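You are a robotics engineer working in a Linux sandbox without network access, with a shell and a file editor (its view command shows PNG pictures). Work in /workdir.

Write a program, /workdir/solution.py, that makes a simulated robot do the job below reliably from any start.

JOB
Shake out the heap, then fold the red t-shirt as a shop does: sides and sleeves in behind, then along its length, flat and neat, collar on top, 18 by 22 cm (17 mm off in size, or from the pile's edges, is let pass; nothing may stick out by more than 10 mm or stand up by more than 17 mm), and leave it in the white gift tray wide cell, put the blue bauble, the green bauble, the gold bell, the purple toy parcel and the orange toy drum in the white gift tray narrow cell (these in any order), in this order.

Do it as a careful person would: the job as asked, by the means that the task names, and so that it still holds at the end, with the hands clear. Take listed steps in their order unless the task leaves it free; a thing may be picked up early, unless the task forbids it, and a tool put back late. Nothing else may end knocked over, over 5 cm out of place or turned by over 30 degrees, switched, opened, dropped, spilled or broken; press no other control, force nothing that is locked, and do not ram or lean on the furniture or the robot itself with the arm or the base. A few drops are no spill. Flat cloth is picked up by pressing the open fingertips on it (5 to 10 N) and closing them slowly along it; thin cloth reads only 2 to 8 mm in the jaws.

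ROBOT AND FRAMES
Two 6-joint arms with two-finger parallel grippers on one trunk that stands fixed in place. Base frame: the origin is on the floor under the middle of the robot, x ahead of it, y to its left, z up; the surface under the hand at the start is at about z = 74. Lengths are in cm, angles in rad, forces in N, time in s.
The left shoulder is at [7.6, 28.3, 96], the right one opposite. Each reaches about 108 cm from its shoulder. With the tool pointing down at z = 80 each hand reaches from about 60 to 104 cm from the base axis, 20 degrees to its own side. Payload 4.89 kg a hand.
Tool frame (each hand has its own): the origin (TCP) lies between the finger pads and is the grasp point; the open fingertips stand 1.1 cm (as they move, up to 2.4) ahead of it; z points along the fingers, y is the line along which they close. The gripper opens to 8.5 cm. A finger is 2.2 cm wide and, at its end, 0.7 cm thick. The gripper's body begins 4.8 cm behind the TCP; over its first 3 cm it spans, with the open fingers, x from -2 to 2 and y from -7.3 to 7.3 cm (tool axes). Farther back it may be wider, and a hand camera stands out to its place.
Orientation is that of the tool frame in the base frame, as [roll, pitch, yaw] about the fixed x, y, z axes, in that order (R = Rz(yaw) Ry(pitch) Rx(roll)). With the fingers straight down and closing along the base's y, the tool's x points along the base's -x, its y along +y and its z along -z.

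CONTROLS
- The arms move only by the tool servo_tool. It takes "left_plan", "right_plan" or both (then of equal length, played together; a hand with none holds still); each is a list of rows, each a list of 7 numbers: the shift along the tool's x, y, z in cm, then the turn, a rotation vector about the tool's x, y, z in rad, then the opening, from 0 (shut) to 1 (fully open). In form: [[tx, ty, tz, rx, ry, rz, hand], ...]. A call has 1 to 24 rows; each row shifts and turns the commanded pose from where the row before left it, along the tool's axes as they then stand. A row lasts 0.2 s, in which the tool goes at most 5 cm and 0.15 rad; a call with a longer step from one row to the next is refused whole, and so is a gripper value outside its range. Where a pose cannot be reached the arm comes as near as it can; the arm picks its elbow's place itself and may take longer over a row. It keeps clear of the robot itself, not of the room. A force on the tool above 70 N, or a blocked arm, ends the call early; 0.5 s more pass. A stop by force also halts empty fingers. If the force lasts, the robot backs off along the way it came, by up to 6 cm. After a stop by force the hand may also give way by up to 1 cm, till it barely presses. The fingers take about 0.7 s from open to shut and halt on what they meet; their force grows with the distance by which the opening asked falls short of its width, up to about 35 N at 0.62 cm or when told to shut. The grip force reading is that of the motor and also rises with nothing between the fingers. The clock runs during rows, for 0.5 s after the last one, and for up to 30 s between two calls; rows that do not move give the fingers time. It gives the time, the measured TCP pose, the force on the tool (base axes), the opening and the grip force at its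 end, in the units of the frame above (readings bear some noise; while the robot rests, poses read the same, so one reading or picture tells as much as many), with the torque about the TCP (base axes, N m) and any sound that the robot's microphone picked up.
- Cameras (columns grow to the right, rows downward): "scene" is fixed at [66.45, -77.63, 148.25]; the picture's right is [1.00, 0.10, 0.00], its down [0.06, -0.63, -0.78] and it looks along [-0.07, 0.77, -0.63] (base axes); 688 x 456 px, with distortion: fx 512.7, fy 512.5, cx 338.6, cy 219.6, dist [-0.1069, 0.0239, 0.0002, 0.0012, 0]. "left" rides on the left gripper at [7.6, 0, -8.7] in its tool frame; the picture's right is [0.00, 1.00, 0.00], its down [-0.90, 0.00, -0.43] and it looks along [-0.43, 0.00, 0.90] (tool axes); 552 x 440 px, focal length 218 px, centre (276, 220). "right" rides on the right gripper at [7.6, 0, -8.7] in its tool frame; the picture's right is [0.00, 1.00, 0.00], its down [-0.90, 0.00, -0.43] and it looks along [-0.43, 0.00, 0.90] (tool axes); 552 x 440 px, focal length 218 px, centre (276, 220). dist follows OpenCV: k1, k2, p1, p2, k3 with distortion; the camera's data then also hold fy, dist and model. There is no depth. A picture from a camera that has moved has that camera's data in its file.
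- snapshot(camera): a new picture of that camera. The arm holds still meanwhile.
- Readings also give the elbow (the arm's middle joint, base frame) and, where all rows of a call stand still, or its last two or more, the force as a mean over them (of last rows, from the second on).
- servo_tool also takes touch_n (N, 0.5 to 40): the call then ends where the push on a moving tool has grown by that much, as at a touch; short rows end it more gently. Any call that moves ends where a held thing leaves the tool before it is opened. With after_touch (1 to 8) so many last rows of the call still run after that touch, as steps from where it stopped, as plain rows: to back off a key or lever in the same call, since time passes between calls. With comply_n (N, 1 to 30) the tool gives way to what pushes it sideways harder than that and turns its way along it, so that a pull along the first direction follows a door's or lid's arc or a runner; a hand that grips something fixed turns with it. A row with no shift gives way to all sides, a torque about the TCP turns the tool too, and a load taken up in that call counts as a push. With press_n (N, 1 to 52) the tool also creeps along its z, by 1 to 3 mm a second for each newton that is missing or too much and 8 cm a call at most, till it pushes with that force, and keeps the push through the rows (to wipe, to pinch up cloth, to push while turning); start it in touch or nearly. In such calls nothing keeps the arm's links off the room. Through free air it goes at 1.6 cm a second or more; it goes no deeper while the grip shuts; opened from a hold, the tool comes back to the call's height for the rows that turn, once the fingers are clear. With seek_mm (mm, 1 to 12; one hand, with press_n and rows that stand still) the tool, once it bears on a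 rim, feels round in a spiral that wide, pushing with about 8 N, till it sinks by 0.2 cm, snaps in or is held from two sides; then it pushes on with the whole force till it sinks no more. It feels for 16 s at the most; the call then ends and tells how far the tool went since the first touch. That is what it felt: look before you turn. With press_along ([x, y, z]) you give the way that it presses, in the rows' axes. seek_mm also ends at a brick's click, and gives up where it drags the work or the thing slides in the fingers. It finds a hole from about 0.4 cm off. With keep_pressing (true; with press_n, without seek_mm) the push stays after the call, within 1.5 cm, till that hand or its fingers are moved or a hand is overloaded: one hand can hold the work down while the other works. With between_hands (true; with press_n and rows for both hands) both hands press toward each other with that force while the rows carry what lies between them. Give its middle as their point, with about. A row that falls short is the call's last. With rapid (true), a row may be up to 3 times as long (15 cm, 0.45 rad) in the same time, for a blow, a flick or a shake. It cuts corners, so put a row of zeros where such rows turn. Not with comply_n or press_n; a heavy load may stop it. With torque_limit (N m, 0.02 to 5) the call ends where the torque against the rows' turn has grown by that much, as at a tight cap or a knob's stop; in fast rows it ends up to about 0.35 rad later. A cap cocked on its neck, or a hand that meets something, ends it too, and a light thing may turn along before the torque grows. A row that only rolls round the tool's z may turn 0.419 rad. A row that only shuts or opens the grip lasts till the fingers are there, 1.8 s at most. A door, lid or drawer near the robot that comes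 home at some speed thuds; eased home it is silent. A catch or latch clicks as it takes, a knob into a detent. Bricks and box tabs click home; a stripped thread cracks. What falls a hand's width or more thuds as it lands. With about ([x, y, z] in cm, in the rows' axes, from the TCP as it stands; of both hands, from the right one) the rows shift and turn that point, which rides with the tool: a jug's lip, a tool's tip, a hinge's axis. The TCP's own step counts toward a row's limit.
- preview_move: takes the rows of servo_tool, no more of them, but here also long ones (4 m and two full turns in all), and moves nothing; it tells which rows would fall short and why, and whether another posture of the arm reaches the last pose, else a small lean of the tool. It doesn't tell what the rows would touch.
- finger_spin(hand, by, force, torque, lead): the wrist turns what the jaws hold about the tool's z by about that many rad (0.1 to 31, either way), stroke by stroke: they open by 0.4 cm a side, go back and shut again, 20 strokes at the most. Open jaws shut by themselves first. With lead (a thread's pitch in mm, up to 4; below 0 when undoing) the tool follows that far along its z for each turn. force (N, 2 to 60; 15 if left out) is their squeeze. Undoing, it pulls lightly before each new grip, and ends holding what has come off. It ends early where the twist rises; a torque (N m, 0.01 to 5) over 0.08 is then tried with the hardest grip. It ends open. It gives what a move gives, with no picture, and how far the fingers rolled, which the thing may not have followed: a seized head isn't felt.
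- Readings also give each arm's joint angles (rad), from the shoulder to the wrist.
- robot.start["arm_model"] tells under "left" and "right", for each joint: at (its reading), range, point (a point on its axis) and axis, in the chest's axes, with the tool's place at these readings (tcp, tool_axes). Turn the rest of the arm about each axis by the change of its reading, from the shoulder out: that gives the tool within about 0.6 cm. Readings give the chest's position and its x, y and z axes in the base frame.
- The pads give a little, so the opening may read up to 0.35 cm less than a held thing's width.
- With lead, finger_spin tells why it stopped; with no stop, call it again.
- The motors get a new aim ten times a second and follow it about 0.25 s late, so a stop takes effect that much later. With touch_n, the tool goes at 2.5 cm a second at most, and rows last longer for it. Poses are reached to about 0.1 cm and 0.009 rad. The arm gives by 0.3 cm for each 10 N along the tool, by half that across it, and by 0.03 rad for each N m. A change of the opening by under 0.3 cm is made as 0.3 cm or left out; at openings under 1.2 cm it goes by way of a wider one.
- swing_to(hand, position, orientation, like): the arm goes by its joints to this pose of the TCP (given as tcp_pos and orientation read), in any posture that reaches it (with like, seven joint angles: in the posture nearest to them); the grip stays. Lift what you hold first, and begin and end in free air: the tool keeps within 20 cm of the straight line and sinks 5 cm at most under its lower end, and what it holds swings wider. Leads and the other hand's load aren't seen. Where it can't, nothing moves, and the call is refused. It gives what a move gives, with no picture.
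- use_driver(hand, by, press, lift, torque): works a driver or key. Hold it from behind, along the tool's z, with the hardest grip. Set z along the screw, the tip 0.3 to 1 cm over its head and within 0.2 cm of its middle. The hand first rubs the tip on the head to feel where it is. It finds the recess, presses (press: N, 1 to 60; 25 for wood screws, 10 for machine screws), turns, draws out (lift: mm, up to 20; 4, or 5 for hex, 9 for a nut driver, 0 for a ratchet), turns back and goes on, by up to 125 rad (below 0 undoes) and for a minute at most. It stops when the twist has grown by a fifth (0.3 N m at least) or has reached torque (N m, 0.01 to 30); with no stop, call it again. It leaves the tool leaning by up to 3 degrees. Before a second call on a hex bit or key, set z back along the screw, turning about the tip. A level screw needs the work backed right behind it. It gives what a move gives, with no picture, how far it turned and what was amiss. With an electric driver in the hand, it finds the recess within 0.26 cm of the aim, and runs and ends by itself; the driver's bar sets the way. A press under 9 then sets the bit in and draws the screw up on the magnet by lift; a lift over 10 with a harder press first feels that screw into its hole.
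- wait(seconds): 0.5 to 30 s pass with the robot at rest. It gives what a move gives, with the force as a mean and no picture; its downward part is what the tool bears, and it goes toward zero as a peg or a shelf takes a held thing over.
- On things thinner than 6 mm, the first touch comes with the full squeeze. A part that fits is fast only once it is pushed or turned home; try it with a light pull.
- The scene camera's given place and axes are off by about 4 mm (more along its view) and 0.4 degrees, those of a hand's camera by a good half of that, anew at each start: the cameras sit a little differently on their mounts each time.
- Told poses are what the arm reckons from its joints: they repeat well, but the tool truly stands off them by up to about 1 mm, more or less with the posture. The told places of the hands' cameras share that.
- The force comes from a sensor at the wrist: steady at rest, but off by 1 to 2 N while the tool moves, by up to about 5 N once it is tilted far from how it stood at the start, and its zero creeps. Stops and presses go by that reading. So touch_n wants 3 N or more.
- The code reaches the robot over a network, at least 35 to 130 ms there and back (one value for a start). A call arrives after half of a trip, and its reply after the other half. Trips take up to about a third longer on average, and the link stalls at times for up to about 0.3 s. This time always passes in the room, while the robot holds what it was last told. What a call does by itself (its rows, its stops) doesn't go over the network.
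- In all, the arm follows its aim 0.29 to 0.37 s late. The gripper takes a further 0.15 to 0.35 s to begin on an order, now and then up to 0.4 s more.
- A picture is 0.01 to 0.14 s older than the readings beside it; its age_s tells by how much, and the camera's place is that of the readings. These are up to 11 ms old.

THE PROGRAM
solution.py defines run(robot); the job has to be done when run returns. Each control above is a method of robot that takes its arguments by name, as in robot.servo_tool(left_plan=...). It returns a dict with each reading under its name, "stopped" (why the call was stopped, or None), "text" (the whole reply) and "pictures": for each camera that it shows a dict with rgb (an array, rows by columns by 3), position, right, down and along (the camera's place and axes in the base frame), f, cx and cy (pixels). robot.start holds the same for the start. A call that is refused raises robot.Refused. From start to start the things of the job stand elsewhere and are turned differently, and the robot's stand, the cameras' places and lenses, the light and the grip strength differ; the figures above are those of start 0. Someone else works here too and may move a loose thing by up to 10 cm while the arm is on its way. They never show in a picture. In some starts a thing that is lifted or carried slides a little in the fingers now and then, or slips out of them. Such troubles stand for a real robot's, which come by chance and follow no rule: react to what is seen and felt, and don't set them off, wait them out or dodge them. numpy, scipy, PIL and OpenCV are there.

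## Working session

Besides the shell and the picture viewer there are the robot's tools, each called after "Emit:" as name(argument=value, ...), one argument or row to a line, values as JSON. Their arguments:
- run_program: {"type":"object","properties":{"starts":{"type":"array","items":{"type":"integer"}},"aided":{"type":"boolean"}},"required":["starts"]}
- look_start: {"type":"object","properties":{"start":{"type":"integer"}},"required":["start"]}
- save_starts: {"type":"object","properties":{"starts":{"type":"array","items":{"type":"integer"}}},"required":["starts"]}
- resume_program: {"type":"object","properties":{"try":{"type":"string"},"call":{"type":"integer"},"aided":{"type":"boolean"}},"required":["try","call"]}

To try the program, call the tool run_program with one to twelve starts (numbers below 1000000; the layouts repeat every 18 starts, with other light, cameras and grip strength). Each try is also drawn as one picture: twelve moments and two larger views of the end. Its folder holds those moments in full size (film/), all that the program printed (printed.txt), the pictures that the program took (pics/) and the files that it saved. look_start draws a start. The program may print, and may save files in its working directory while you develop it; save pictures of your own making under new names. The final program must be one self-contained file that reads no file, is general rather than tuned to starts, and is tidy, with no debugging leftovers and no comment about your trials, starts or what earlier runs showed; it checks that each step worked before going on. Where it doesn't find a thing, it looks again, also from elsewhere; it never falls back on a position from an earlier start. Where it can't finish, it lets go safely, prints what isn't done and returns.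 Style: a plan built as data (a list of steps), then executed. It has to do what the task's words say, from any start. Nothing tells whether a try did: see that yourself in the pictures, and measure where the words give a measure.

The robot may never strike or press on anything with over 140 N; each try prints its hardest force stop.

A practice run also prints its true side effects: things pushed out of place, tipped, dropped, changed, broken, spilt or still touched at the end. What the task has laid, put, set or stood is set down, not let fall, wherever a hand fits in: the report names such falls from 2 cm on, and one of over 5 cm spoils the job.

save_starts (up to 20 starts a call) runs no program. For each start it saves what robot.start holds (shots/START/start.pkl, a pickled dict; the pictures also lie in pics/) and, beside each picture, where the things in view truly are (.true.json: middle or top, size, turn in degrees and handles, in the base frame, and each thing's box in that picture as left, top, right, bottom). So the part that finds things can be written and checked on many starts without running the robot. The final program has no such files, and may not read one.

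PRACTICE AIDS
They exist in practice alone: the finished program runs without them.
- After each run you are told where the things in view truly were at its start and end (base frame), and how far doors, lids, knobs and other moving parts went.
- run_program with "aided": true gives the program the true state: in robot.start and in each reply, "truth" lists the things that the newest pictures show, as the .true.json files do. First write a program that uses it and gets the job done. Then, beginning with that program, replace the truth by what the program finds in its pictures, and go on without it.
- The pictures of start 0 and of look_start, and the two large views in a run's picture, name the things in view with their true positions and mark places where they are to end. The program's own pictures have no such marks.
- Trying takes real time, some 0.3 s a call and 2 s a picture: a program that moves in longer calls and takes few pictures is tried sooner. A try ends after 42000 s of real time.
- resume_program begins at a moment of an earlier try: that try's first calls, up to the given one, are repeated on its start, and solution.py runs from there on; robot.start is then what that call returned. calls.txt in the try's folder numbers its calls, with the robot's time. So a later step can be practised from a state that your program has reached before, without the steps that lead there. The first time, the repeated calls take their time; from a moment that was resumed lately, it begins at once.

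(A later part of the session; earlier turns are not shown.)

```bash
cd /workdir && sed -n 420,440p src/b_see.py; cat src/c_cloth.py
```

```text
                self.rnd = getattr(self, "rnd", []) + [(*chart.places[piece].mean(0).round(1), share, round(chart.area(piece) / np.pi / radius ** 2, 2))]  #D
                if chart.area(piece) > 0.9 * np.pi * radius ** 2:
                    yield piece, white

    def crossed(self, other):
        """With a sighting from elsewhere: the trinket's spot, and the height of what it stands on."""
        mine, its = ((s.eye[:2] - s.spot) / (s.eye[2] - s.height) for s in (self, other))
        rise = (other.spot - self.spot) @ (mine - its) / ((mine - its) @ (mine - its))
        log("     crossed", self.spot, other.spot, "rise", rise, "areas", self.area, other.area)  #D
        if np.linalg.norm(self.spot - other.spot + rise * (mine - its)) > 0.9 or not -2 < rise < 5:
            raise Trouble("it has moved")
        return self.spot + rise * mine, Tray.FLOOR + rise


# ------------------------------------------------------------------ the workplace

class Workplace(Arms):
    """The arms at the table: knows where the mat and the tray are, and how to get a view."""

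    def __init__(self, robot):
        super().__init__(robot)
        self.mat = self.tray = None

    def raised(self, hand):
        """The hand's pose, lifted clear of the things on the table."""
        return within_reach(hand, self.spot(hand), max(self.height(hand), 9.0), self.axes(hand))

    def go(self, poses):
        """Takes empty hands to these poses, opening them on the way."""
        ways = {h: [self.raised(h), (*pose, JAW)] for h, pose in poses.items()
                if np.linalg.norm(self.tcp(h) - pose[0]) > 0.5 or not np.allclose(self.axes(h), pose[1], atol=0.03)}
        if ways:
            self.move(ways)

    def rest_pose(self, hand):
        if hand == "left":
            return (*(self.mat.centre + (6, 47)), 104), fingers_down(0, -0.3)
        return (*(self.mat.centre + (-2, -6)), 106), fingers_down()

    def parked(self):
        """A pose of the left hand that leaves the tray to the right one."""
        return (58, self.tray.centre[1] + 42, 112), fingers_down()

    def view_from(self, hand, tcp, axes):
        """Takes a picture from this pose, with the other hand at rest unless it holds something."""
        self.go({h: (tcp, axes) if h == hand else self.rest_pose(h) for h in HANDS if h not in self.holding})
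        return self.picture(hand)

    def find_mat(self):
        """Looks over the right half of the table, and again from over the mat if it was not all in view."""
        spots = [np.array(spot, float) for spot in ((62, -30), (55, -10), (55, -50), (55, 10))]
        for _ in range(6):
            spot = spots.pop(0)
            self.go({"right": ((*spot, 122), fingers_down(0, -0.2)),
                     "left": ((58, spot[1] + 50, 112), fingers_down(0, -0.2))})
            try:
                self.mat = Mat(Chart(self.picture("right"), spot, (45, 60), height=0))
            except Trouble:
                spots.append(spot)
                continue
            log("mat", self.mat.near, self.mat.far, self.mat.right, self.mat.left, self.mat.whole)  #D
            if self.mat.whole or np.linalg.norm(self.mat.centre + (6, 0) - spot) < 4:
                return
            spots.insert(0, self.mat.centre + (6, 0))
        raise Trouble("the green mat was not found")

    def find_tray(self):
        """Looks for the tray to the left of the mat; returns the picture that shows it."""
        tcp, axes = self.rest_pose("left")
        for shift in ((0, 0, 0), (0, 0, 12), (10, 10, 8), (-6, 14, 8), (4, -10, 8)):
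            picture = self.view_from("left", np.add(tcp, shift), axes)
            try:
                self.tray = Tray(picture, np.add(tcp, shift)[:2] - (5, 0))
                log("tray", self.tray.pose, self.tray.score, self.tray.shown)  #D
                return picture
            except Trouble:
                continue
        raise Trouble("the gift tray was not found")

    def see_shirt(self):
        """The shirt as it lies on the mat."""
        middle = np.array([self.mat.near + 24, self.mat.centre[1]])
        for shift in ((7, 0), (10, 12), (4, -12)):
            picture = self.view_from("right", (*(middle + shift), 117), fingers_down(0, -0.22))
            self.truth()  #D
            try:
                return Shirt(Chart(picture, middle, (34, 42)), self.mat)
            except Trouble:
                continue
        raise Trouble("the shirt is not on the mat")

    def see_pile(self):
        """The shirt as it lies in the tray."""
        picture = self.find_tray()
        self.truth()  #D
        return Shirt(Chart(picture, self.tray.wide, (24, 24), height=1.8), self.tray)


# ------------------------------------------------------------------ the shirt

# Where to pinch, the line along which the fingers close, the way to shift if they close empty, the turn about the
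# vertical after lifting, and the (spot, height) path that must be in reach afterwards.
Grip = namedtuple("Grip", "spot closing inward twist path", defaults=(0.0, ()))

# Held by two corners: how far the shirt hangs down, and how far apart the hands may go.
HOLDS = {"diagonal": (31, 49.0), "sleeves": (31, 45.5), "hem": (40, 30.2)}
STRIP_WIDTHS = np.array([18.4, 18.1])   # between the fold lines, at the shoulders and at the hem
STRETCH = 2.0               # keeps the line of a side fold from sagging between the hands
TOP_SHARE = 0.462           # the strip is picked up this far down from the collar,
INSET = 4.8                 # and this far in from its edges
SPLAY = 0.35                # the hands lean apart, so that the side folds stay shut while the strip hangs
# A side fold as (inward from the fold line, height): up until the flap hangs, then out so that it trails.
SHOULDER_PATH = [(3, 5), (8, 11), (14.5, 17.5), (16.5, 17.5), (16.5, 14), (13, 11.5), (10, 9), (5.5, 5.2), (2.5, 3)]
HEM_PATH = [(2, 4), (6, 8), (11, 12.5), (13, 13), (13, 11), (11, 8.5), (10, 6.5), (5.5, 5.2), (2.5, 3)]
# The last fold as (from the cell's middle toward the fold, height): both halves touch down, then trail.
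TRAY_PATH = [(-9, 22.5), (-12, 22.2), (-11.5, 20.5), (-8, 17.8), (0, 11.5), (7, 5.5), (8.6, 2.0)]


class Folder:
    """The steps that concern the shirt. Each checks its result and raises Trouble if that is not right."""

    def __init__(self, work):
        self.work = work
        self.grasp = {}             # the hands at work on the cloth, and the orientation each tries to keep
        self.drape = None           # the shirt as it was last laid down
        self.trail = np.zeros(2)    # the direction in which its loose end lay then
        self.lay = None             # its edges, once it lies flat
        self.piles = 0              # how often it has been folded into the tray

    # ---- handling cloth

    @staticmethod
    def stance(hand, grip, pitch):
        """The hand's orientation for the pinch and for carrying, with its camera turned from the other hand."""
        usual = (-0.4 if hand == "left" else 0.4) - grip.twist / 2
        yaw, lean = square_on(hand, grip.spot, usual + (bearing(grip.closing) - usual) % np.pi - np.pi / 2, pitch)
        return fingers_down(yaw, lean), fingers_down(yaw + grip.twist, pitch)

    def choose(self, options, pitch):
        """The first of the options (hand -> Grip) that the arms can reach, and their stances for it."""
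        for grips in options:
            stances = {h: self.stance(h, grip, pitch) for h, grip in grips.items()}
            ways = {h: [self.work.raised(h)] + [(tcp_over(grips[h].spot, height, axes), axes) for height in (8, 0.3)]
                    for h, (axes, _) in stances.items()}
            onward = self.along({h: grip.path for h, grip in grips.items()}, {h: stances[h][1] for h in grips})
            if self.work.reaches({h: ways[h] + onward[h] for h in grips}):
                return grips, stances
        raise Trouble("the cloth is out of reach")

    def pinch(self, options, width=2.5, force=6.0, pitch=0.0):
        """Presses the open fingertips on the cloth and closes them; returns the option that was taken."""
        work = self.work
        grips, stances = self.choose(options, pitch)
        self.grasp.update({h: stances[h][1] for h in grips})
        for attempt in range(3):
            poses = {h: (grip.spot + 0.8 * attempt * grip.inward, stances[h][0])
                     for h, grip in grips.items() if h not in work.holding}
            work.move({h: [work.raised(h), (tcp_over(spot, 13 if len(grips) == 1 else 8, axes), axes, width), (tcp_over(spot, 5.2, axes),)]
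                       for h, (spot, axes) in poses.items()})
            work.move({h: [(tcp_over(spot, -1.2, axes),)] for h, (spot, axes) in poses.items()}, step=0.5, touch_n=4)
            work.set_jaws({h: 0 for h in poses}, press_n=force + attempt)
            work.say("pinch")  #D
            work.holding |= {h for h in poses if work.opening(h) > EMPTY}
            if work.holding >= set(grips):
                return grips
        raise Trouble("the fingers closed without cloth")

    @staticmethod
    def along(paths, grasp, splay=0.0):
        """Poses for paths of (spot, height). The hands lean where their reach needs it. They lean apart by `splay`,
        and by more where one works behind the other, so that the arms pass each other."""
        ways = {h: [] for h in paths}
        for points in zip(*paths.values()):
            hinge = unit(np.subtract(points[0][0], points[-1][0]))
            for h, (spot, height) in zip(paths, points):
                lean = max(splay, 0.6 * hinge[0] ** 2) * (-1 if h == "left" else 1) * min(1, height / 8)
                ways[h].append(within_reach(h, spot, height, turn([lean, 0, 0]) @ grasp[h], hinge))
        return ways

    def carry(self, paths, step=4.3, splay=0.0):
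        """Takes the fingertips along paths of (spot, height)."""
        work = self.work
        points = {h: np.array([[*spot, height] for spot, height in [(work.spot(h), work.height(h)), *path]])
                  for h, path in paths.items()}
        counts = np.ceil(np.max([np.linalg.norm(np.diff(p, axis=0), axis=1) for p in points.values()], 0) / step + 1e-6)
        shares = np.concatenate([leg + np.arange(1, n + 1) / n for leg, n in enumerate(counts)])
        points = {h: np.array([np.interp(shares, np.arange(len(p)), c) for c in p.T]).T for h, p in points.items()}
        work.move(self.along({h: [(row[:2], row[2]) for row in p] for h, p in points.items()}, self.grasp, splay), step=4.9)

    def carry_level(self, path, span, splay=0.0):
        """Carries with `span` from the right hand to the left; the path is that of their middle."""
        self.carry({h: [(spot + side * span / 2, height) for spot, height in path] for h, side in zip(HANDS, (1, -1))},
                   splay=splay)

    def span(self):
        return self.work.spot("left") - self.work.spot("right")

    def shake(self, stroke=7.0):
        work = self.work
        work.send({h: [[*(work.axes(h).T @ (0, 0, way * stroke)), 0, 0, 0, 0] for way in (-1, 1) * 3] + [[0] * 7]
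                   for h in work.holding}, rapid=True)

    def tighten(self, most):
        """Moves the hands apart bit by bit until the cloth between them is just taut, or they are `most` apart."""
        work, pulls = self.work, []
        while True:
            pulls.append((work.reading["right_contact_force"][1] - work.reading["left_contact_force"][1]) / 2)
            gain = min(1.7, most - np.linalg.norm(self.span()))
            if gain < 0.3 or pulls[-1] > np.median(pulls[:3]) + 1.2:
                log("     pulls", np.array(pulls))  #D
                work.say("taut")  #D
                return
            work.move({h: [(work.tcp(h) + (0, side * gain / 2, 0),)] for h, side in zip(HANDS, (1, -1))})

    def release(self, width=2.4):
        if self.grasp:
            self.work.set_jaws({h: width for h in self.grasp})
        self.grasp = {}

    def let_go(self):
        """Lowers onto the mat whatever cloth is still held, and opens the hands."""
        work = self.work
        for _ in range(2):
            if not (work.holding and self.grasp):
                break
            middle, goal = np.mean([work.spot(h) for h in self.grasp], 0), work.mat.centre + (0, 8)
            path = [(goal, 3)] if work.mat.covers(middle, 5.0) else [(middle, 48), (goal, 48), (goal, 3)]
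            try:
                self.carry({h: [(spot + work.spot(h) - middle, height) for spot, height in path] for h in self.grasp})
                break
            except Trouble:
                continue
        self.release(3.0)

    # ---- shaking out and spreading

    def shake_out(self):
        """Shakes the shirt out until it lies with a single crease and both sleeves free."""
        for _ in range(4):
            self.hang_by_tips()
            if self.drape.match > 0.9 and self.corner_grips("sleeves"):
                return
        raise Trouble("its sleeves do not come free")

    def hang_by_tips(self):
        """Hangs the shirt from one tip and shakes it, takes the end that hung lowest too, and lays it down."""
        work, mat = self.work, self.work.mat
        try:
            shirt, lift, tips = work.see_shirt(), 14, []
        except Trouble:
            shirt, lift = work.see_pile(), 56
            tips = [(shirt.centre + 8 * self.trail, self.trail)]
            work.go({"left": work.parked()})
        tips += sorted(shirt.tips(), key=lambda tip: -tip[1] @ self.trail)
        self.pinch(({"right": grip} for grip in self.tip_grips(shirt, tips)), width=3.0)
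        lane = mat.near + 18
        self.carry({"right": [(work.spot("right"), lift), ((lane, mat.centre[1] + 8), max(lift, 45)), ((lane, mat.left - 8), 58)]})
        self.shake()
        work.truth()  #D
        self.carry({"right": [((lane, mat.left - 9), 52), ((lane, mat.right + 3), 9)]})
        picture = work.view_from("left", (lane, mat.left - 5, 104), fingers_down(-np.pi / 2, 0.2))
        shirt = Shirt(Chart(picture, (lane, mat.left - 16), (24, 24)), mat)
        tip = shirt.points[np.argmax(np.linalg.norm(shirt.points - work.spot("right"), axis=1))]
        way = unit(tip - shirt.points[np.linalg.norm(shirt.points - tip, axis=1) < 5].mean(0))
        log("end", tip, way)  #D
        self.pinch(({"left": grip} for grip in self.tip_grips(shirt, [(tip, way), (tip, LEFT)])), width=3.0)
        self.lay_out(-1, *HOLDS["diagonal"])

    @staticmethod
    def tip_grips(shirt, tips):
        for tip, way in tips:
            try:
                yield Grip(shirt.purchase(tip, way, normal(way), 2.4), normal(way), -way)
            except Trouble:
                continue

    def corner_grips(self, kind):
        """The ways to share both hem corners or both sleeve tips between the hands; none if they do not lie free."""
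        shirt, options = self.drape.shirt, []
        corners = sorted(self.drape.corners(kind), key=lambda corner: corner[0] @ (0.5, -1))
        for pair in (corners, corners[::-1]) if corners else ():
            along = unit(pair[0][0] - pair[1][0])
            twist, grips = bearing(along[::-1]), {}
            with suppress(Trouble):
                for hand, (near, way) in zip(HANDS, pair):
                    closing = normal(along if kind == "hem" else way)
                    grips[hand] = Grip(shirt.purchase(near, way, closing, 2.5) - 0.5 * way, closing, -way, twist)
                if abs(twist) < 2.2 and np.linalg.norm(grips["left"].spot - grips["right"].spot) > 18:
                    options.append(grips)
        return options

    def lay_out(self, trail, hang, most):
        """Stretches the shirt between both hands, shakes it, and draws it over the mat so that it trails flat."""
        work, mat = self.work, self.work.mat
        apart = min(np.linalg.norm(self.span()), most) - 1.5
        middle = np.array([mat.near + (12 if trail < 0 else 26), mat.centre[1]])
        self.carry({h: [(work.spot(h) + 0.08 * (middle - work.spot(h)), 12), (middle + side * apart / 2 * LEFT, 44)]
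                    for h, side in zip(HANDS, (1, -1))})
        self.shake()
        self.tighten(most)
        apart, depth = np.linalg.norm(self.span()) - 0.2, hang + 4
        spare = np.clip((mat.far - mat.near - depth) / 2, -2.5, 3)
        low = np.clip(56 - depth / 2, mat.near + spare, max(mat.near + spare, mat.far - depth - 1))
        end = low + 2 if trail > 0 else low + depth - 3
        start = np.clip(end + trail * (hang + 2), mat.near + 0.5, mat.far - 1.5)
        lane = min(mat.centre[1] + 3, mat.left - 5 - apart / 2)
        self.grasp = {h: turn([0, trail * 0.5 * (hang > 35), 0]) @ axes for h, axes in self.grasp.items()}
        self.carry_level([(np.array([x, lane]), height) for x, height in (
            (start, hang + 7), (start, hang + 3), (start - trail, hang + 0.5), (start - 4.5 * trail, hang - 2.3),
            (end + 3 * trail, 3.8), (end, 1.6))], apart * LEFT)
        work.say("laid")  #D
        self.release(2.6)
        self.trail = trail * AHEAD
        self.drape = Drape(work.see_shirt(), np.array([end - 1.5 * trail, lane]), self.trail)
        drape = self.drape  #D
        log("drape t=%.0f apart" % work.reading["clock"], apart, "trail", trail, "match", drape.match, drape.fit, "flat", drape.flat, "print", drape.shirt.print_area, [k for k in CORNERS if drape.corners(k)])  #D
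        DEBUG(drape)  #D

    def lies_ready(self):
        """Whether the shirt lies flat, straight and face up."""
        drape = self.drape
        if not (drape.flat and drape.match > 0.87 and drape.shirt.star is not None):
            return False
        self.lay = lay = Lay(drape.shirt, drape.place(np.array([0, LENGTH])) - drape.place(np.zeros(2))).straightened()
        log("lay len", lay.length, "collar err", lay.collar_error, "widths", lay.width(0.55), lay.width(0.9), "down", lay.down, "neck off", lay.neck - (lay.side(1, 0.6) + lay.side(-1, 0.6)) / 2, "star v", lay.star - lay.collar)  #D
        return (abs(lay.down[0]) > 0.97 and lay.length > LENGTH - 1.5 and lay.collar_error < 0.45
                and min(map(lay.width, (0.55, 0.72, 0.9))) > BODY_WIDTH - 1.1)

    def spread(self):
        """Lays the shirt down by its sleeves, turning it over if need be, and then by its hem, until it lies ready."""
        hold, turned = "diagonal", False
        for _ in range(7):
            drape, hem_free = self.drape, bool(self.corner_grips("hem"))
            face_down = not turned and drape.shirt.print_area < 1.5 and not drape.covered(PRINT_FOOT)
            smooth = hold != "hem" and drape.match > (0.86 if hold == "sleeves" else 0.945)
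            hold, turned = "hem" if hem_free and smooth and not face_down else "sleeves", face_down and hem_free
            if drape.match < 0.84 or not self.corner_grips(hold):
                raise Trouble("no pair of corners lies free")
            log("round", hold, "turn" * turned)  #D
            self.pinch(self.corner_grips(hold))
            side = np.sign((self.work.spot("left") - drape.shirt.centre) @ normal(self.span()))
            self.lay_out(-side if turned else side, *HOLDS[hold])
            if self.lies_ready():
                return
        raise Trouble("the shirt will not lie flat")

    # ---- folding

    @staticmethod
    def fold_options(ends, out, drag):
        """Ways to share a side fold between the hands; `drag` draws the shirt outward as well."""
        for before in sorted({max(0.0, drag - 4), drag if drag > 4 else 0.0}):
            grips = []
            for spot, path, inward in sorted(ends, key=lambda end: end[0][0]):
                path = [(0, 2.0), *path, (0, 1.6), (before - drag, 1.0)]
                pulls = np.interp(range(len(path)), (0, 2, len(path) - 4, len(path) - 1), (0, STRETCH / 2, STRETCH / 2, 0))
                grips.append(Grip(spot, out, inward, path=[(spot + (before - d) * out - pull * inward, height)
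                                                           for (d, height), pull in zip(path, pulls)]))
            yield dict(zip(HANDS, grips))
            yield dict(zip(HANDS, grips[::-1]))

    def fold_side(self, name):
        """Lifts the shirt along one fold line and lays it back so that the side and sleeve trail under it."""
        work, lay, first = self.work, self.lay, name == "left"
        side = np.sign(normal(lay.down)[1]) * (1 if first else -1)
        if first:
            shoulder, hem = np.array([lay.neck, (lay.side(1, 1) + lay.side(-1, 1)) / 2]) + side * (STRIP_WIDTHS / 2 + 0.3)
        else:
            shoulder, hem = np.array([lay.side(-side, 0), lay.side(-side, 1)]) + side * STRIP_WIDTHS
        ends = [(lay.place(shoulder, lay.top(shoulder) + 2.0), SHOULDER_PATH, lay.down),
                (lay.place(hem, lay.bottom(hem) - 2.2), HEM_PATH, -lay.down)]
        drag = max(5.0, min(-16.0, work.mat.left - 8) - ends[0][0][1]) if first else 0.0
        grips = self.pinch(self.fold_options(ends, side * normal(lay.down), drag), width=3.0)
        log("     drag", drag, "before", (grips["left"].path[0][0] - grips["left"].spot)[1])  #D
        self.carry({h: [(spot + work.spot(h) - grip.spot, height) for spot, height in grip.path]
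                    for h, grip in grips.items()}, step=3.5)
        self.release()
        self.lay = lay = Lay(work.see_shirt(), lay.down)
        edge, widths = lay.edge(side, 0.09, 0.96), [lay.width(share) for share in (0.1, 0.3, 0.5, 0.7, 0.9)]
        crooked = np.ptp(edge - np.polyval(np.polyfit(range(len(edge)), edge, 1), range(len(edge))))
        off_centre = abs(side * (lay.side(side, 0.3) - lay.neck) - STRIP_WIDTHS[0] / 2)
        log("fold t=%.0f" % work.reading["clock"], name, "edge range", np.ptp(edge), crooked, "widths", *widths, "neck to edge", side * (lay.side(side, 0.3) - lay.neck), "len", lay.length, lay.collar_error, "star v", lay.star - lay.collar)  #D
        DEBUG(lay)  #D
        if crooked > 1.8 or off_centre > 1.7 or abs(lay.length - LENGTH - 1) > 2.2:
            raise Untidy("the fold is not straight")
        if not first and np.abs(np.subtract(widths, 18)).max() > 1.7:
            raise Untidy(f"the strip is {min(widths):.1f} to {max(widths):.1f} cm wide")

    def fold_into_tray(self):
        """Picks the strip up at half its length and draws it into the wide cell, the hem half underneath."""
        work, lay = self.work, self.lay
        work.find_tray()
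        way, side = np.sign(lay.down[0]), np.sign(normal(lay.down)[1])
        twist = bearing(work.tray.along) - bearing(way * lay.down)
        self.pinch([{h: Grip(lay.place(lay.side(s, 0.5) - s * INSET, lay.collar + TOP_SHARE * lay.length), lay.down, np.zeros(2), twist)
                     for h, s in zip(HANDS, (side, -side))}], width=7.0, force=8.0, pitch=0.45)
        apart, middle = np.linalg.norm(self.span()) + 0.3, work.spot("right") + self.span() / 2
        self.carry_level([(middle, 14), (middle, 31), (work.tray.wide - 9 * way * work.tray.along, 31)],
                         apart * normal(work.tray.along), SPLAY)
        work.say("hung"); work.truth()  #D
        try:
            moved = Tray(work.picture("left"), work.tray.centre)
            log("tray again", moved.pose, moved.score, moved.shown)  #D
            if np.linalg.norm(moved.wide - work.tray.wide) > 1.2:
                work.tray = moved
        except Trouble:
            print("The cloth hides the tray; going by the look just before.")
        onward, across = way * work.tray.along, normal(work.tray.along)
        self.carry_level([(work.tray.wide + x * onward, height) for x, height in [(-9, 28), *TRAY_PATH]], apart * across, SPLAY)
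        work.say("laid")  #D
        self.release()
        self.pat([work.tray.wide + 9.5 * onward + y * across for y in (-6.5, 0, 6.5)])
        self.check_pile(onward)

    def pat(self, spots):
        """Presses the fold down where it stood up between the fingers."""
        work, axes = self.work, fingers_down()
        work.move({h: [(work.tcp(h) + (0, 0, 8),)] for h in HANDS})
        work.go({"right": work.rest_pose("right")})
        for spot in spots:
            work.move({"left": [(tcp_over(work.spot("left"), 7, work.axes("left")),), (tcp_over(spot, 7, axes), axes, 2.0),
                                (tcp_over(spot, 5, axes),)]})
            work.move({"left": [(tcp_over(spot, 0.3, axes),)]}, step=0.5, touch_n=6)
        work.move({"left": [(tcp_over(work.spot("left"), 9, axes),)]})

    def check_pile(self, down):
        """Measures the folded shirt in the tray."""
        work = self.work
        work.find_tray()
        pile = Pile([work.view_from("left", (*(work.tray.wide + (6, y)), z), fingers_down(0, -0.3))
                     for y, z in ((-4, 94), (4, 94), (0, 100))], work.tray, down)
        work.truth()  #D
        log("pile t=%.0f len" % work.reading["clock"], pile.length, "width", pile.width, "usual", pile.usual_width, "widths", *[pile.lay.width(share) for share in (0.15, 0.3, 0.5, 0.7, 0.85)], "height", pile.height, "bulge", pile.bulge, "juts", pile.juts, "star u", pile.lay.neck, "axis", pile.lay.down)  #D
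        DEBUG(pile)  #D
        self.piles += 1
        if abs(pile.length - 22) > 1.5 or pile.width > 19.6 or pile.usual_width < 16.5:
            raise Untidy(f"the pile measures {pile.usual_width:.1f} to {pile.width:.1f} by {pile.length:.1f} cm")
        if pile.jut > 1.0:
            raise Untidy(f"something sticks out by {pile.jut:.1f} cm")
        if pile.bulge > 1.55 or pile.height > 3.55 + 0.4 * self.piles:
            raise Untidy(f"the pile is {pile.height:.1f} cm high with a bulge of {pile.bulge:.1f} cm")
```

```bash
cd /workdir && cat src/d_trinkets.py src/z_main.py src/dbg.py src/p_full.py src/x_cycles.py
```

```text
# ------------------------------------------------------------------ the trinkets

# Places of the hand, from the tray's middle: over the narrow cell first, then along the card, then farther off.
LOOKOUTS = [(4, -10), (-6, 5), (-6, 17), (-18, -8), (-18, 10), (-6, -26), (12, 6), (18, -24)]
LIFT = 4.5                  # clears the tray's rim and the trinkets that are packed already


class Packer:
    """The steps that concern the trinkets; the right hand does them all."""

    def __init__(self, work):
        self.work = work
        self.spots = {}             # where the trinkets lay at the last look round
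        self.origin = None          # the TCP at which the one in the hand was picked up
        self.looks = Counter()      # how often each has been looked at closely,
        self.picks = Counter()      # and how often reached for

    @staticmethod
    def over(spot, height, axes):
        """The TCP that has the fingertips at `height` and the middle of the pads over `spot`."""
        return np.array([*(spot - 0.9 * axes[:2, 2]), tcp_over(spot, height, axes)[2]])

    def pitch_for(self, stations):
        """The least pitch with which the hand gets to all stations (spot, height, yaw)."""
        for pitch in (0, 0.15, 0.3, 0.45, -0.25):
            poses = [(spot, height, fingers_down(yaw, pitch)) for spot, height, yaw in stations]
            if self.work.reaches({"right": [(self.over(*pose), pose[2]) for pose in poses]}):
                return pitch
        raise Trouble("it is out of reach")

    def view(self, spot, height):
        axes = fingers_down(np.pi / 2, self.pitch_for([(spot, height, np.pi / 2)]))
        self.work.go({"right": (self.over(spot, height, axes), axes)})
        return self.work.picture("right")

    def look_round(self, wanted):
        """Finds the tray and the trinkets afresh, looking from further places until all `wanted` are seen."""
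        work, self.spots = self.work, {}
        work.go({"left": work.parked()})
        for shift in ((-2, -12), (-2, -2), (8, -16), (-10, -20)):
            with suppress(Trouble):
                work.tray = Tray(self.view(work.tray.centre + shift, 32), work.tray.centre)
                break
        else:
            raise Trouble("the gift tray is not in view")
        for shift in LOOKOUTS:
            with suppress(Trouble):
                picture = self.view(work.tray.centre + shift, 16)
                for name in set(TRINKETS) - set(self.spots):
                    with suppress(Trouble):
                        self.spots[name] = Sighting(picture, name, work.tray.centre + shift, (28, 19)).spot
            log("look t=%.0f" % work.reading["clock"], shift, "tray", work.tray.pose, work.tray.score, {n.split()[0]: np.round(s, 1).tolist() for n, s in sorted(self.spots.items())})  #D
            if set(wanted) <= set(self.spots):
                return
        raise Trouble("not in view: " + ", ".join(set(wanted) - set(self.spots)))

    def packed(self, name):
        return name in self.spots and self.work.tray.holds(0, self.spots[name], 0.3)

    def sight(self, name):
        """From two close views: the trinket's spot, the height of what it stands on, and its turn."""
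        shift = ((12, 2.6), (9, 8), (11, -2))[self.looks[name] % 3]
        self.looks[name] += 1
        aside = Sighting(self.view(self.spots[name] + shift, 10.5), name, self.spots[name], (9, 9))
        above = Sighting(self.view(aside.spot + (0, -1), 10.5), name, aside.spot, (9, 9))
        spot, ground = above.crossed(aside)
        if self.work.tray.holds(1, spot, 0.0) and ground > 1.6:     # on the shirt
            return spot, ground, above.yaw
        return above.spot, Tray.FLOOR, above.yaw

    def clearance(self, name, places):
        """How far places are from the other trinkets and the tray's walls."""
        tray = self.work.tray
        gaps = [np.linalg.norm(places[:, None] - tray.placed(tray.LINES, tray.pose), axis=-1).min(1)]
        gaps += [np.linalg.norm(places - spot, axis=1) - 1.8 for other, spot in self.spots.items() if other != name]
        return np.min(gaps, 0)

    def closing_line(self, name, spot, yaw):
        """The bearing along which to close: with room for the fingers, and square to the parcel's faces."""
        along = bearing(self.work.tray.along)
        if "parcel" in name:
            angles = along + (yaw - along + np.pi / 4) % (np.pi / 2) - np.pi / 4 + np.array([0, -np.pi / 2])
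        else:
            angles = along + np.arange(-2.0, 1.1, 0.2)
        reach = TRINKETS[name].width / 2 + 1.5
        room = [self.clearance(name, spot + reach * np.array([heading(a), -heading(a)])).min() for a in angles]
        liked = along - 0.9 * (self.picks[name] % 3)
        return angles[np.argmax(np.minimum(room, 1.2) - 0.4 * abs(angles - liked))]

    def free_slot(self, name):
        """The trinket's own place in the narrow cell, or the roomiest one if that is taken."""
        tray, slots = self.work.tray, np.linspace(-10.1, 10.1, 102)
        places = tray.narrow + slots[:, None] * tray.along
        gaps = [np.linalg.norm(places - spot, axis=1) for other, spot in self.spots.items() if other != name]
        return places[np.argmax(np.min([*gaps, np.full(len(slots), 4.6)], 0) - 0.1 * abs(slots - TRINKETS[name].slot))]

    def lower(self, by):
        """Lowers the hand until it or what it holds touches something; tells whether it did."""
        return self.work.move({"right": [(self.work.tcp("right") - (0, 0, by),)]}, step=0.4, touch_n=3.5)

    def gripping(self):
        work = self.work
        return work.reading["right_grip_force"] > 3 or work.opening("right") > work.asked["right"] + 0.12

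    def close_on(self, trinket):
        """Closes the fingers in small steps, no harder than need be; tells whether they hold the trinket alone."""
        work = self.work
        for less in np.arange(trinket.squeeze % 0.32, 1.2, 0.32):
            work.set_jaws({"right": trinket.width - less})
            work.say("gripped")  #D
            if work.opening("right") > trinket.width + 0.15:
                return False
            if less > trinket.squeeze - 0.1 and self.gripping():
                return True
        raise Trouble("the fingers did not close on it")

    def pick(self, name, spot, ground, axes):
        """Sets the open fingers round the trinket and grips it, keeping them off the shirt."""
        work, trinket = self.work, TRINKETS[name]
        spare = 0.7 if work.tray.holds(1, spot, 0.0) else 0.15
        self.picks[name] += 1
        work.move({"right": [(self.over(spot, ground + 7, axes), axes, trinket.width + 1.7), (self.over(spot, ground + 4.6, axes),)]})
        if self.lower(4.6 - spare):
            work.say("touched")  #D
            if work.height("right") > ground + spare + 1.1:
                work.move({"right": [(self.over(spot, ground + 7, axes),)]})
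                raise Trouble("the fingers met something beside it")
            work.move({"right": [(work.tcp("right") + (0, 0, spare + 0.2),)]})
        for _ in range(3):
            self.origin = work.tcp("right")
            if self.close_on(trinket):
                return
            work.set_jaws({"right": trinket.width + 1.7})
            work.move({"right": [(work.tcp("right") + (0, 0, 0.5),)]})
        raise Trouble("something else lies between the fingers")

    def route(self, spot, slot):
        """The way from `spot` to `slot`; from before the tray it leads round the shirt, not over it."""
        tray = self.work.tray
        ahead = (spot - tray.centre) @ tray.along
        lane = min(ahead + 2.5, -tray.HALF - 3)
        return [spot + (lane - ahead) * tray.along, tray.narrow + lane * tray.along, slot] if ahead < -tray.HALF else [spot, slot]

    def carry(self, route, tcp, axes):
        """Lifts the trinket no higher than need be and takes it along `route` to over `tcp`."""
        work = self.work
        z, lean = max(self.origin[2] + 2.0, tcp[2] + LIFT), tcp[:2] - route[-1]
        work.move({"right": [((*work.tcp("right")[:2], z),), ((*(route[0] + lean), z),),
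                             *(((*(spot + lean), z), axes) for spot in route[1:])]}, step=3.0)
        work.say("carried")  #D

    def set_down(self, tcp):
        """Lowers the trinket till it touches; returns by how much the hand stayed above `tcp`."""
        self.lower(self.work.tcp("right")[2] - tcp[2] + 0.6)
        self.work.say("set")  #D
        return self.work.tcp("right")[2] - tcp[2]

    def open_and_rise(self):
        work, self.origin = self.work, None
        work.set_jaws({"right": work.opening("right") + 0.9})
        work.move({"right": [(work.tcp("right") + (0, 0, 3),)]}, step=1.5)
        work.move({"right": [((*work.tcp("right")[:2], TABLE + 13),)]})

    def pack(self, name):
        """Sets one trinket down in the narrow cell and sees that it is there."""
        work = self.work
        if name not in self.spots:
            self.look_round([name])
        if not self.packed(name):
            spot, ground, turned = self.sight(name)
            slot = self.free_slot(name)
            yaws = np.array([self.closing_line(name, spot, turned), bearing(work.tray.along)]) + np.pi / 2
            route = self.route(spot, slot)
            pitch = self.pitch_for([(spot, 8, yaws[0]), (spot, 0, yaws[0]), *((place, 5, yaws[1]) for place in route[1:]),
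                                    (slot, 0, yaws[1])])
            log("pick", name, spot, ground, "yaw %.0f" % np.degrees(turned), "closing", yaws[0], "pitch", pitch, "slot", slot)  #D
            self.pick(name, spot, ground, fingers_down(yaws[0], pitch))
            axes = fingers_down(yaws[1], pitch)
            goal = self.over(slot, work.height("right") - ground + Tray.FLOOR, axes)
            self.carry(route, goal, axes)
            if not self.gripping():
                raise Trouble("it slipped out of the fingers")
            if self.set_down(goal) > 1.6:
                raise Trouble("it met something above the cell's floor")
            self.open_and_rise()
            self.look_round([name])
        if not self.packed(name):
            raise Trouble("it does not lie in the narrow cell")

    def check_all(self):
        self.look_round(TRINKETS)
        astray = [name for name in TRINKETS if not self.packed(name)]
        if astray:
            raise Trouble("not in the narrow cell: " + ", ".join(astray))

    def let_go(self):
        """Takes a trinket that is still held back to where it was picked up."""
        self.spots = {}
        if self.origin is not None:
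            if self.gripping():
                with suppress(Trouble):
                    self.carry([self.origin[:2]], self.origin, self.work.axes("right"))
                    self.set_down(self.origin)
            self.open_and_rise()


# ------------------------------------------------------------------ the plan

# After a failure the plan goes on from the step named in `back_to`; that may happen `retries` times. When only
# two retries are left, an untidy result is kept rather than undone. Nothing follows a `vital` step that has failed.
Step = namedtuple("Step", "name action arguments back_to retries vital", defaults=(True,))


def make_plan(work, folder, packer):
    shake_out, look_round = "shake out the heap", "find the trinkets"
    return [
        Step("find the mat", work.find_mat, (), "find the mat", 1),
        Step(shake_out, folder.shake_out, (), shake_out, 6),
        Step("spread the shirt", folder.spread, (), shake_out, 6),
        Step("fold the left side in", folder.fold_side, ("left",), shake_out, 6),
        Step("fold the right side in", folder.fold_side, ("right",), shake_out, 6),
        Step("fold it into the wide cell", folder.fold_into_tray, (), shake_out, 6),
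        Step(look_round, packer.look_round, (TRINKETS,), look_round, 1, vital=False),
        *(Step("pack the " + name, packer.pack, (name,), "pack the " + name, 5, vital=False) for name in TRINKETS),
        Step("see all five in the narrow cell", packer.check_all, (), look_round, 4),
    ]


def run(robot):
    work = Workplace(robot)
    folder, packer = Folder(work), Packer(work)
    plan = make_plan(work, folder, packer)
    plan = DEVPLAN(plan, work, folder, packer)  #D
    names, done, retried, index = [step.name for step in plan], set(), Counter(), 0
    while index < len(plan):
        step, index = plan[index], index + 1
        try:
            step.action(*step.arguments)
            done.add(step.name)
        except (Trouble, robot.Refused, ValueError, IndexError, cv2.error) as trouble:
            print(f"Could not {step.name}: {trouble}.")
            log("TROUBLE t=%.0f" % work.reading["clock"], step.name, trouble)  #D
            if not isinstance(trouble, Trouble): import traceback; log(traceback.format_exc())  #D
            done.discard(step.name)
            for worker in (packer, folder):
                with suppress(Trouble):
                    worker.let_go()
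            untidy = isinstance(trouble, Untidy)
            if work.reading["clock"] > DEV_CLOCK[not step.back_to.startswith("shake")]: retried[step.back_to] = 99  #D
            if untidy and DEV_PASS: continue  #D
            if retried[step.back_to] < step.retries - 2 * untidy:
                retried[step.back_to] += 1
                index = names.index(step.back_to)
                done -= set(names[index:])
            elif step.vital and not untidy:
                break
    with suppress(Trouble):
        work.move({h: [work.raised(h), within_reach(h, work.spot(h), 25, work.axes(h))] for h in HANDS})
    undone = [name for name in names if name not in done]
    print(f"Not done: {', '.join(undone)}." if undone else "All steps are done.")
    log("END t=%.0f" % work.reading["clock"], undone)  #D

_N = [0]
def DEBUG(d):
    c = d.shirt.chart
    im = c.rgb[..., ::-1].astype(np.uint8).copy()
    cv2.drawContours(im, cv2.findContours(d.shirt.mask.astype(np.uint8), 0, 1)[0], -1, (255, 255, 0))
    if isinstance(d, Pile):
        v = cv2.applyColorMap(np.clip(d.heights / 5.2 * 255, 0, 255).astype(np.uint8), cv2.COLORMAP_TURBO)
        v[~d.shirt.mask] //= 4
        _N[0] += 1
        cv2.imwrite("pile_%02d.png" % _N[0], np.vstack([im[25:-35, 25:-25], v[25:-35, 25:-25]]))
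        return
    if isinstance(d, Drape):
        P = np.array([d.place(a + (b - a) * t) for a, b in zip(OUTLINE, np.roll(OUTLINE, 1, 0)) for t in np.linspace(0, 1, 10)])
        for q in (P - c.corner) / c.cell:
            cv2.circle(im, (int(q[1]), int(q[0])), 1, (0, 255, 255), -1)
        cv2.putText(im, "%.2f" % d.match, (5, 60), 0, 0.8, (0, 255, 255), 2)
    _N[0] += 1
    cv2.imwrite("dbg_%02d.png" % _N[0], im[30:-30, 40:-40])
DEV_CLOCK, DEV_PASS = (330, 800), True
def DEVPLAN(plan, work, folder, packer):
    return plan
DEV_CLOCK, DEV_PASS = (620, 1200), True
PRINTS = {0: [66.45, -77.63, 148.25], 1: [2.86, -110.99, 156.15], 2: [76.55, 59.65, 170.06], 3: [89.07, -55.92, 166.11], 4: [20.03, -75.02, 150.97], 5: [55.11, -82.34, 142.94], 6: [24.76, -79.05, 150.33], 7: [-4.88, -95.22, 168.35], 8: [81.52, 57.56, 174.39], 9: [13.43, 50.12, 171.25], 10: [31.3, -68.12, 152.17], 11: [4.78, -81.32, 149.97], 12: [91.65, -69.34, 151.74], 13: [95.89, 64.79, 149.96], 14: [6.87, 47.88, 166.15], 15: [33.39, -92.15, 149.72], 16: [27.61, -115.3, 166.12], 17: [25.2, 74.5, 139.44]}
X = {}
X.update(VARIANT)
def settings(k, cycle):
    i = X["starts"].index(k)
    values = {n: np.array(v) if n == "STRIP_WIDTHS" else v for n, v in X["sets"][(i + X.get("shift", 1) * cycle) % len(X["sets"])].items()}
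    globals().update(values)
    log("X", k, cycle, {n: np.round(v, 3).tolist() for n, v in values.items()})
def DEVPLAN(plan, work, folder, packer):
    here = np.array(work.robot.start["pictures"]["scene"]["position"])
    k = min(PRINTS, key=lambda k: np.linalg.norm(here - PRINTS[k]))
    steps = plan[:1]
    for cycle in range(X.get("cycles", 1)):
        steps += [Step("set%d" % cycle, settings, (k, cycle), "", 0)]
        steps += [s._replace(name=s.name + str(cycle), back_to=s.back_to + str(cycle)) for s in plan[1:6]]
    return steps
```

```bash
cd /workdir && ls runs | tail -30; grep -E "^pile|^X|TRUE|TROUBLE|^fold|^lay" runs/043_start0/log.txt | cut -c1-420 | tail -30; cat dev/hem2.py; cat dev/sub.py
```

```text
041_start5
041_start7
041_start8
041_start9
042_start0
042_start10
042_start12
042_start13
042_start14
042_start15
042_start16
042_start17
042_start3
042_start4
042_start6
042_start7
043_start0
043_start1
043_start11
043_start13
043_start14
043_start15
043_start17
043_start2
043_start4
043_start5
043_start8
043_start9
044_start1
045_start0
     TRUE [[48.6, -8.8, 74.4], [43.9, -38.0, 74.2], [69.5, -50.2, 74.1], [69.7, -4.6, 74.1]] neck [59.9, -27.4, 74.7] top 76.4 open 0.66 corners [[70.9, -51.0, 75.5], [74.8, -7.7, 74.1], [48.1, -8.3, 75.3], [43.9, -38.0, 75.2]] c [63.7, -26.1, 74.6]
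     TRUE [[31.6, -9.4, 74.2], [31.1, -38.5, 74.2], [61.7, -41.0, 74.1], [61.1, -7.7, 74.1]] neck [73.4, -25.3, 74.2] top 77.0 open 0.9 corners [[31.1, -38.5, 74.2], [67.5, -42.7, 75.7], [68.7, -8.2, 75.0], [31.3, -8.5, 74.9]] c [53.5, -24.2, 74.5]
lay len 42.74 collar err 0.18 widths 31.7 31.8 down [-1.0, 0.02] neck off 0.02 star v 11.31
     TRUE [[31.5, -13.8, 74.2], [30.9, -32.5, 74.5], [61.2, -40.3, 74.3], [64.7, -21.3, 74.1]] neck [73.5, -19.6, 74.2] top 77.0 open 0.75 corners [[65.5, -39.1, 74.8], [72.2, -10.0, 75.5], [31.5, -8.3, 75.3], [30.9, -32.5, 74.5]] c [53.6, -20.9, 74.6]
fold t=110 left edge range 0.9 0.71 widths 28.4 30.9 25.0 25.2 24.9 neck to edge 9.27 len 43.44 0.18 star v 11.09
     TRUE [[32.4, -14.3, 74.2], [31.6, -21.7, 74.2], [66.0, -14.4, 75.0], [64.7, -22.3, 74.1]] neck [73.7, -20.9, 74.2] top 76.5 open 0.5 corners [[31.4, -26.6, 75.0], [74.8, -25.9, 75.3], [73.1, -10.3, 74.4], [32.7, -9.3, 75.2]] c [54.4, -18.4, 74.8]
fold t=136 right edge range 0.6 0.61 widths 17.9 17.6 17.7 17.5 17.3 neck to edge 7.9 len 43.24 0.23 star v 10.78
     TRUE [[62.9, 25.7, 84.7], [64.2, 19.7, 84.1], [67.5, 25.4, 93.9], [64.8, 22.4, 93.1]] neck [64.6, 19.0, 89.6] top 107.9 open 0.1 corners [[61.5, 15.8, 88.6], [70.2, 15.4, 91.9], [69.9, 29.3, 94.2], [62.7, 30.9, 100.2]] c [65.0, 22.9, 97.4]
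     TRUE [[65.0, 27.6, 75.9], [66.0, 20.2, 75.3], [58.5, 26.1, 77.7], [58.7, 23.3, 75.6]] neck [63.3, 20.1, 76.2] top 78.3 open 0.27 corners [[62.1, 12.6, 75.8], [64.6, 30.5, 75.4], [44.6, 31.7, 75.7], [44.2, 15.0, 75.7]] c [53.8, 23.1, 75.9]
pile t=191 len 22.5 width 19.5 usual 18.3 widths 18.5 19.4 18.55 18.05 17.3 height 3.97 bulge 1.05 juts [0.6, 0.6, 1.33, 0.3] star u 1.37 axis [-1.0, 0.06]
TROUBLE t=191 fold it into the wide cell0 something sticks out by 1.3 cm
X 0 1 {'SPLAY': 0.28, 'STRIP_WIDTHS': [18.4, 18.1], 'INSET': 4.3}
     TRUE [[65.0, 27.6, 75.9], [66.0, 20.2, 75.3], [58.5, 26.1, 77.7], [58.7, 23.3, 75.6]] neck [63.3, 20.1, 76.2] top 78.3 open 0.27 corners [[62.1, 12.6, 75.8], [64.6, 30.5, 75.4], [44.6, 31.7, 75.7], [44.2, 15.0, 75.7]] c [53.8, 23.1, 75.9]
     TRUE [[65.0, 27.6, 75.9], [66.0, 20.2, 75.3], [58.5, 26.1, 77.7], [58.7, 23.3, 75.6]] neck [63.3, 20.1, 76.2] top 78.3 open 0.27 corners [[62.1, 12.6, 75.8], [64.6, 30.5, 75.4], [44.6, 31.7, 75.7], [44.2, 15.0, 75.7]] c [53.8, 23.1, 75.9]
     TRUE [[65.0, 27.6, 75.9], [66.0, 20.2, 75.3], [58.5, 26.1, 77.7], [58.7, 23.3, 75.6]] neck [63.3, 20.1, 76.2] top 78.3 open 0.27 corners [[62.1, 12.6, 75.8], [64.6, 30.5, 75.4], [44.6, 31.7, 75.7], [44.2, 15.0, 75.7]] c [53.8, 23.1, 75.9]
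     TRUE [[65.0, 27.6, 75.9], [66.0, 20.2, 75.3], [58.5, 26.1, 77.7], [58.7, 23.3, 75.6]] neck [63.3, 20.1, 76.2] top 78.3 open 0.27 corners [[62.1, 12.6, 75.8], [64.6, 30.5, 75.4], [44.6, 31.7, 75.7], [44.2, 15.0, 75.7]] c [53.8, 23.1, 75.9]
     TRUE [[53.8, -3.2, 101.8], [51.0, -6.3, 131.6], [44.2, -2.8, 96.1], [54.3, -8.8, 79.9]] neck [45.3, -5.7, 86.4] top 132.5 open 0.13 corners [[52.7, -15.1, 98.2], [56.8, -9.0, 100.8], [48.3, 2.7, 87.0], [39.5, -6.4, 97.2]] c [49.7, -6.3, 102.0]
     TRUE [[55.2, -29.9, 74.2], [72.6, -49.1, 74.5], [43.5, -32.1, 75.2], [69.8, -4.7, 74.1]] neck [54.4, -8.6, 74.2] top 77.3 open 0.6 corners [[43.5, -33.2, 74.8], [72.6, -49.1, 74.5], [72.0, -2.0, 74.8], [50.0, -11.5, 74.2]] c [63.3, -23.0, 74.7]
     TRUE [[77.8, -10.9, 74.6], [72.6, -40.8, 74.6], [38.8, -43.7, 74.5], [50.0, 1.5, 75.2]] neck [35.6, -18.0, 74.3] top 76.3 open 0.93 corners [[72.1, -41.7, 74.2], [77.8, -10.9, 74.6], [41.8, -3.3, 75.0], [39.3, -44.5, 74.7]] c [53.9, -21.8, 74.4]
     TRUE [[40.7, -11.2, 75.0], [40.3, -42.8, 74.2], [69.1, -50.5, 75.0], [70.2, -2.0, 75.8]] neck [62.9, -25.3, 74.7] top 76.3 open 0.74 corners [[40.3, -42.8, 74.2], [71.6, -50.1, 74.7], [71.9, -2.3, 74.8], [40.7, -11.2, 75.0]] c [61.0, -26.1, 74.5]
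     TRUE [[31.6, -7.1, 74.8], [30.4, -38.6, 74.2], [60.4, -43.0, 74.1], [61.0, -7.1, 74.1]] neck [72.8, -22.5, 74.2] top 77.6 open 0.9 corners [[30.4, -38.6, 74.2], [67.3, -40.4, 75.3], [67.7, -5.8, 74.9], [31.6, -7.1, 74.8]] c [53.2, -23.1, 74.5]
lay len 42.72 collar err 0.23 widths 31.8 31.5 down [-1.0, -0.02] neck off -0.25 star v 10.89
     TRUE [[31.9, -14.1, 74.2], [32.0, -32.7, 74.2], [65.4, -41.5, 74.9], [64.3, -21.0, 74.1]] neck [73.9, -16.8, 74.2] top 76.6 open 0.73 corners [[32.0, -32.7, 74.2], [65.4, -41.5, 74.9], [71.7, -7.4, 74.8], [30.8, -8.5, 74.2]] c [54.1, -20.6, 74.6]
fold t=377 left edge range 0.9 0.86 widths 28.8 32.2 24.7 24.6 24.7 neck to edge 8.87 len 42.6 0.2 star v 11.34
     TRUE [[33.7, -14.9, 74.2], [34.0, -21.3, 74.2], [68.0, -15.2, 74.6], [65.1, -21.9, 74.1]] neck [74.7, -16.8, 74.2] top 77.8 open 0.51 corners [[32.8, -26.7, 75.8], [72.8, -26.2, 74.4], [72.4, -7.4, 74.7], [32.0, -9.4, 74.2]] c [55.4, -17.2, 75.1]
fold t=403 right edge range 1.4 1.32 widths 18.7 18.1 17.3 18.0 17.9 neck to edge 9.23 len 42.8 0.26 star v 11.06
     TRUE [[62.8, 27.5, 85.0], [57.8, 21.1, 87.4], [66.2, 25.3, 94.0], [64.7, 19.0, 96.9]] neck [69.6, 23.4, 88.4] top 108.2 open 0.14 corners [[70.1, 15.3, 92.0], [71.6, 23.9, 97.1], [58.9, 30.3, 85.3], [56.1, 19.6, 87.2]] c [64.7, 23.6, 98.3]
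     TRUE [[63.3, 28.4, 75.1], [57.0, 18.9, 74.8], [58.3, 23.8, 77.3], [54.6, 18.6, 76.1]] neck [63.5, 22.9, 74.7] top 79.6 open 0.25 corners [[45.3, 13.2, 74.7], [62.4, 14.3, 74.8], [63.3, 31.4, 74.6], [43.5, 30.4, 75.3]] c [52.6, 23.2, 76.2]
pile t=454 len 21.1 width 18.2 usual 17.8 widths 17.35 17.9 17.9 17.7 17.95 height 5.02 bulge 2.1 juts [0.2, 0.2, 0.6, 0.5] star u 0.95 axis [-1.0, -0.04]
TROUBLE t=454 fold it into the wide cell1 the pile is 5.0 cm high with a bulge of 2.1 cm
import sys,glob,numpy as np,cv2
from scipy import ndimage
rows=[]
for d in sorted(sum([glob.glob('/workdir/runs/'+g) for g in sys.argv[1:]],[])):
    x={};last=None; files=sorted(glob.glob(d+'/pile_*.png')); share=0.468 if '042' in d else 0.462
    for l in open(d+'/log.txt'):
        if l.startswith('X '): x=eval(l[l.index('{'):])
        if 'TRUE' in l: last=l
        if l.startswith('fold') and 'right' in l:
            L=float(l.split(' len ')[1].split()[0]); sv=float(l.split('star v')[1]); strip=np.array(l.split('widths')[1].split('neck')[0].split(),float); st=float(last.split('top')[1].split()[0])-74
        if l.startswith('pile') and last:
            g=lambda k:float(l.split(' '+k+' ')[1].split()[0])
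            im=cv2.imread(files.pop(0))[:280]
            oc=np.array(eval(last.split('TRUE')[1].split('neck')[0])); nk=np.array(eval(last.split('neck')[1].split('top')[0]))
            ax=np.array(eval(l.split('axis')[1])); j=eval(l.split('juts')[1].split('star')[0])
            hem=-(oc[:2,:2]-nk[:2])@ax
            edge=np.argwhere((im==(255,255,0)).all(-1))*0.1
            hsv=cv2.cvtColor(im,cv2.COLOR_BGR2HSV); star=np.argwhere((hsv[...,0]>15)&(hsv[...,0]<33)&(hsv[...,1]>100)).mean(0)*0.1
            out=(-(edge-star)@ax).max()
            rows.append((round(ax[0]),x.get('ROLL',x.get('SPLAY')),share*L,L,sv,hem.max(),hem.mean(),out,j[2],g('len'),strip[:2].mean(),strip[2],strip[4],st,g('width'),g('usual'),g('height'),g('bulge'),max(j[:2]),x['INSET']))
R=np.array(rows); N='dir splay top L sv hmax hmean out jut len sh mid hemw st W U h b sj inset'.split(); C=dict(zip(N,R.T))
def reg(y,xs):
    A=np.c_[np.ones(len(R)),np.array([C[k]-C[k].mean() for k in xs]).T]; b=np.linalg.lstsq(A,C[y],rcond=None)[0]; r=C[y]-A@b; s=r.std(ddof=len(b)); e=s*np.sqrt(np.diag(np.linalg.inv(A.T@A)))
    print(y,'= %.2f'%b[0],' '.join('%+.2f(%.2f)*(%s-%.2f)'%(bb,ee,k,C[k].mean()) for bb,ee,k in zip(b[1:],e[1:],xs)),' sd %.2f'%s)
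reg('hmax',['dir','splay','top','L','sv']); reg('hmean',['dir','splay','top','L','sv']); reg('out',['dir','splay','top','L','sv']); reg('out',['hmax']); reg('len',['top','splay','dir'])
for y in ('W','U','h','b','sj'): reg(y,['dir','splay','sh','hemw','st','inset'])
print(np.round(sorted(zip(C['hmax'],C['out'])),1).tolist())
A,B,C,D,Z=['/workdir/src/'+n for n in ('a_arms.py','b_see.py','c_cloth.py','d_trinkets.py','z_main.py')]
def sub(path, old, new):
    s=open(path).read()
    assert s.count(old)==1, (path, old, s.count(old))
    open(path,'w').write(s.replace(old,new))
def between(path, start, end, new):
    s=open(path).read()
    assert s.count(start)==1,(start,s.count(start))
    a=s.index(start); b=s.index(end,a) if end else len(s)
    open(path,'w').write(s[:a]+new+s[b:])
```

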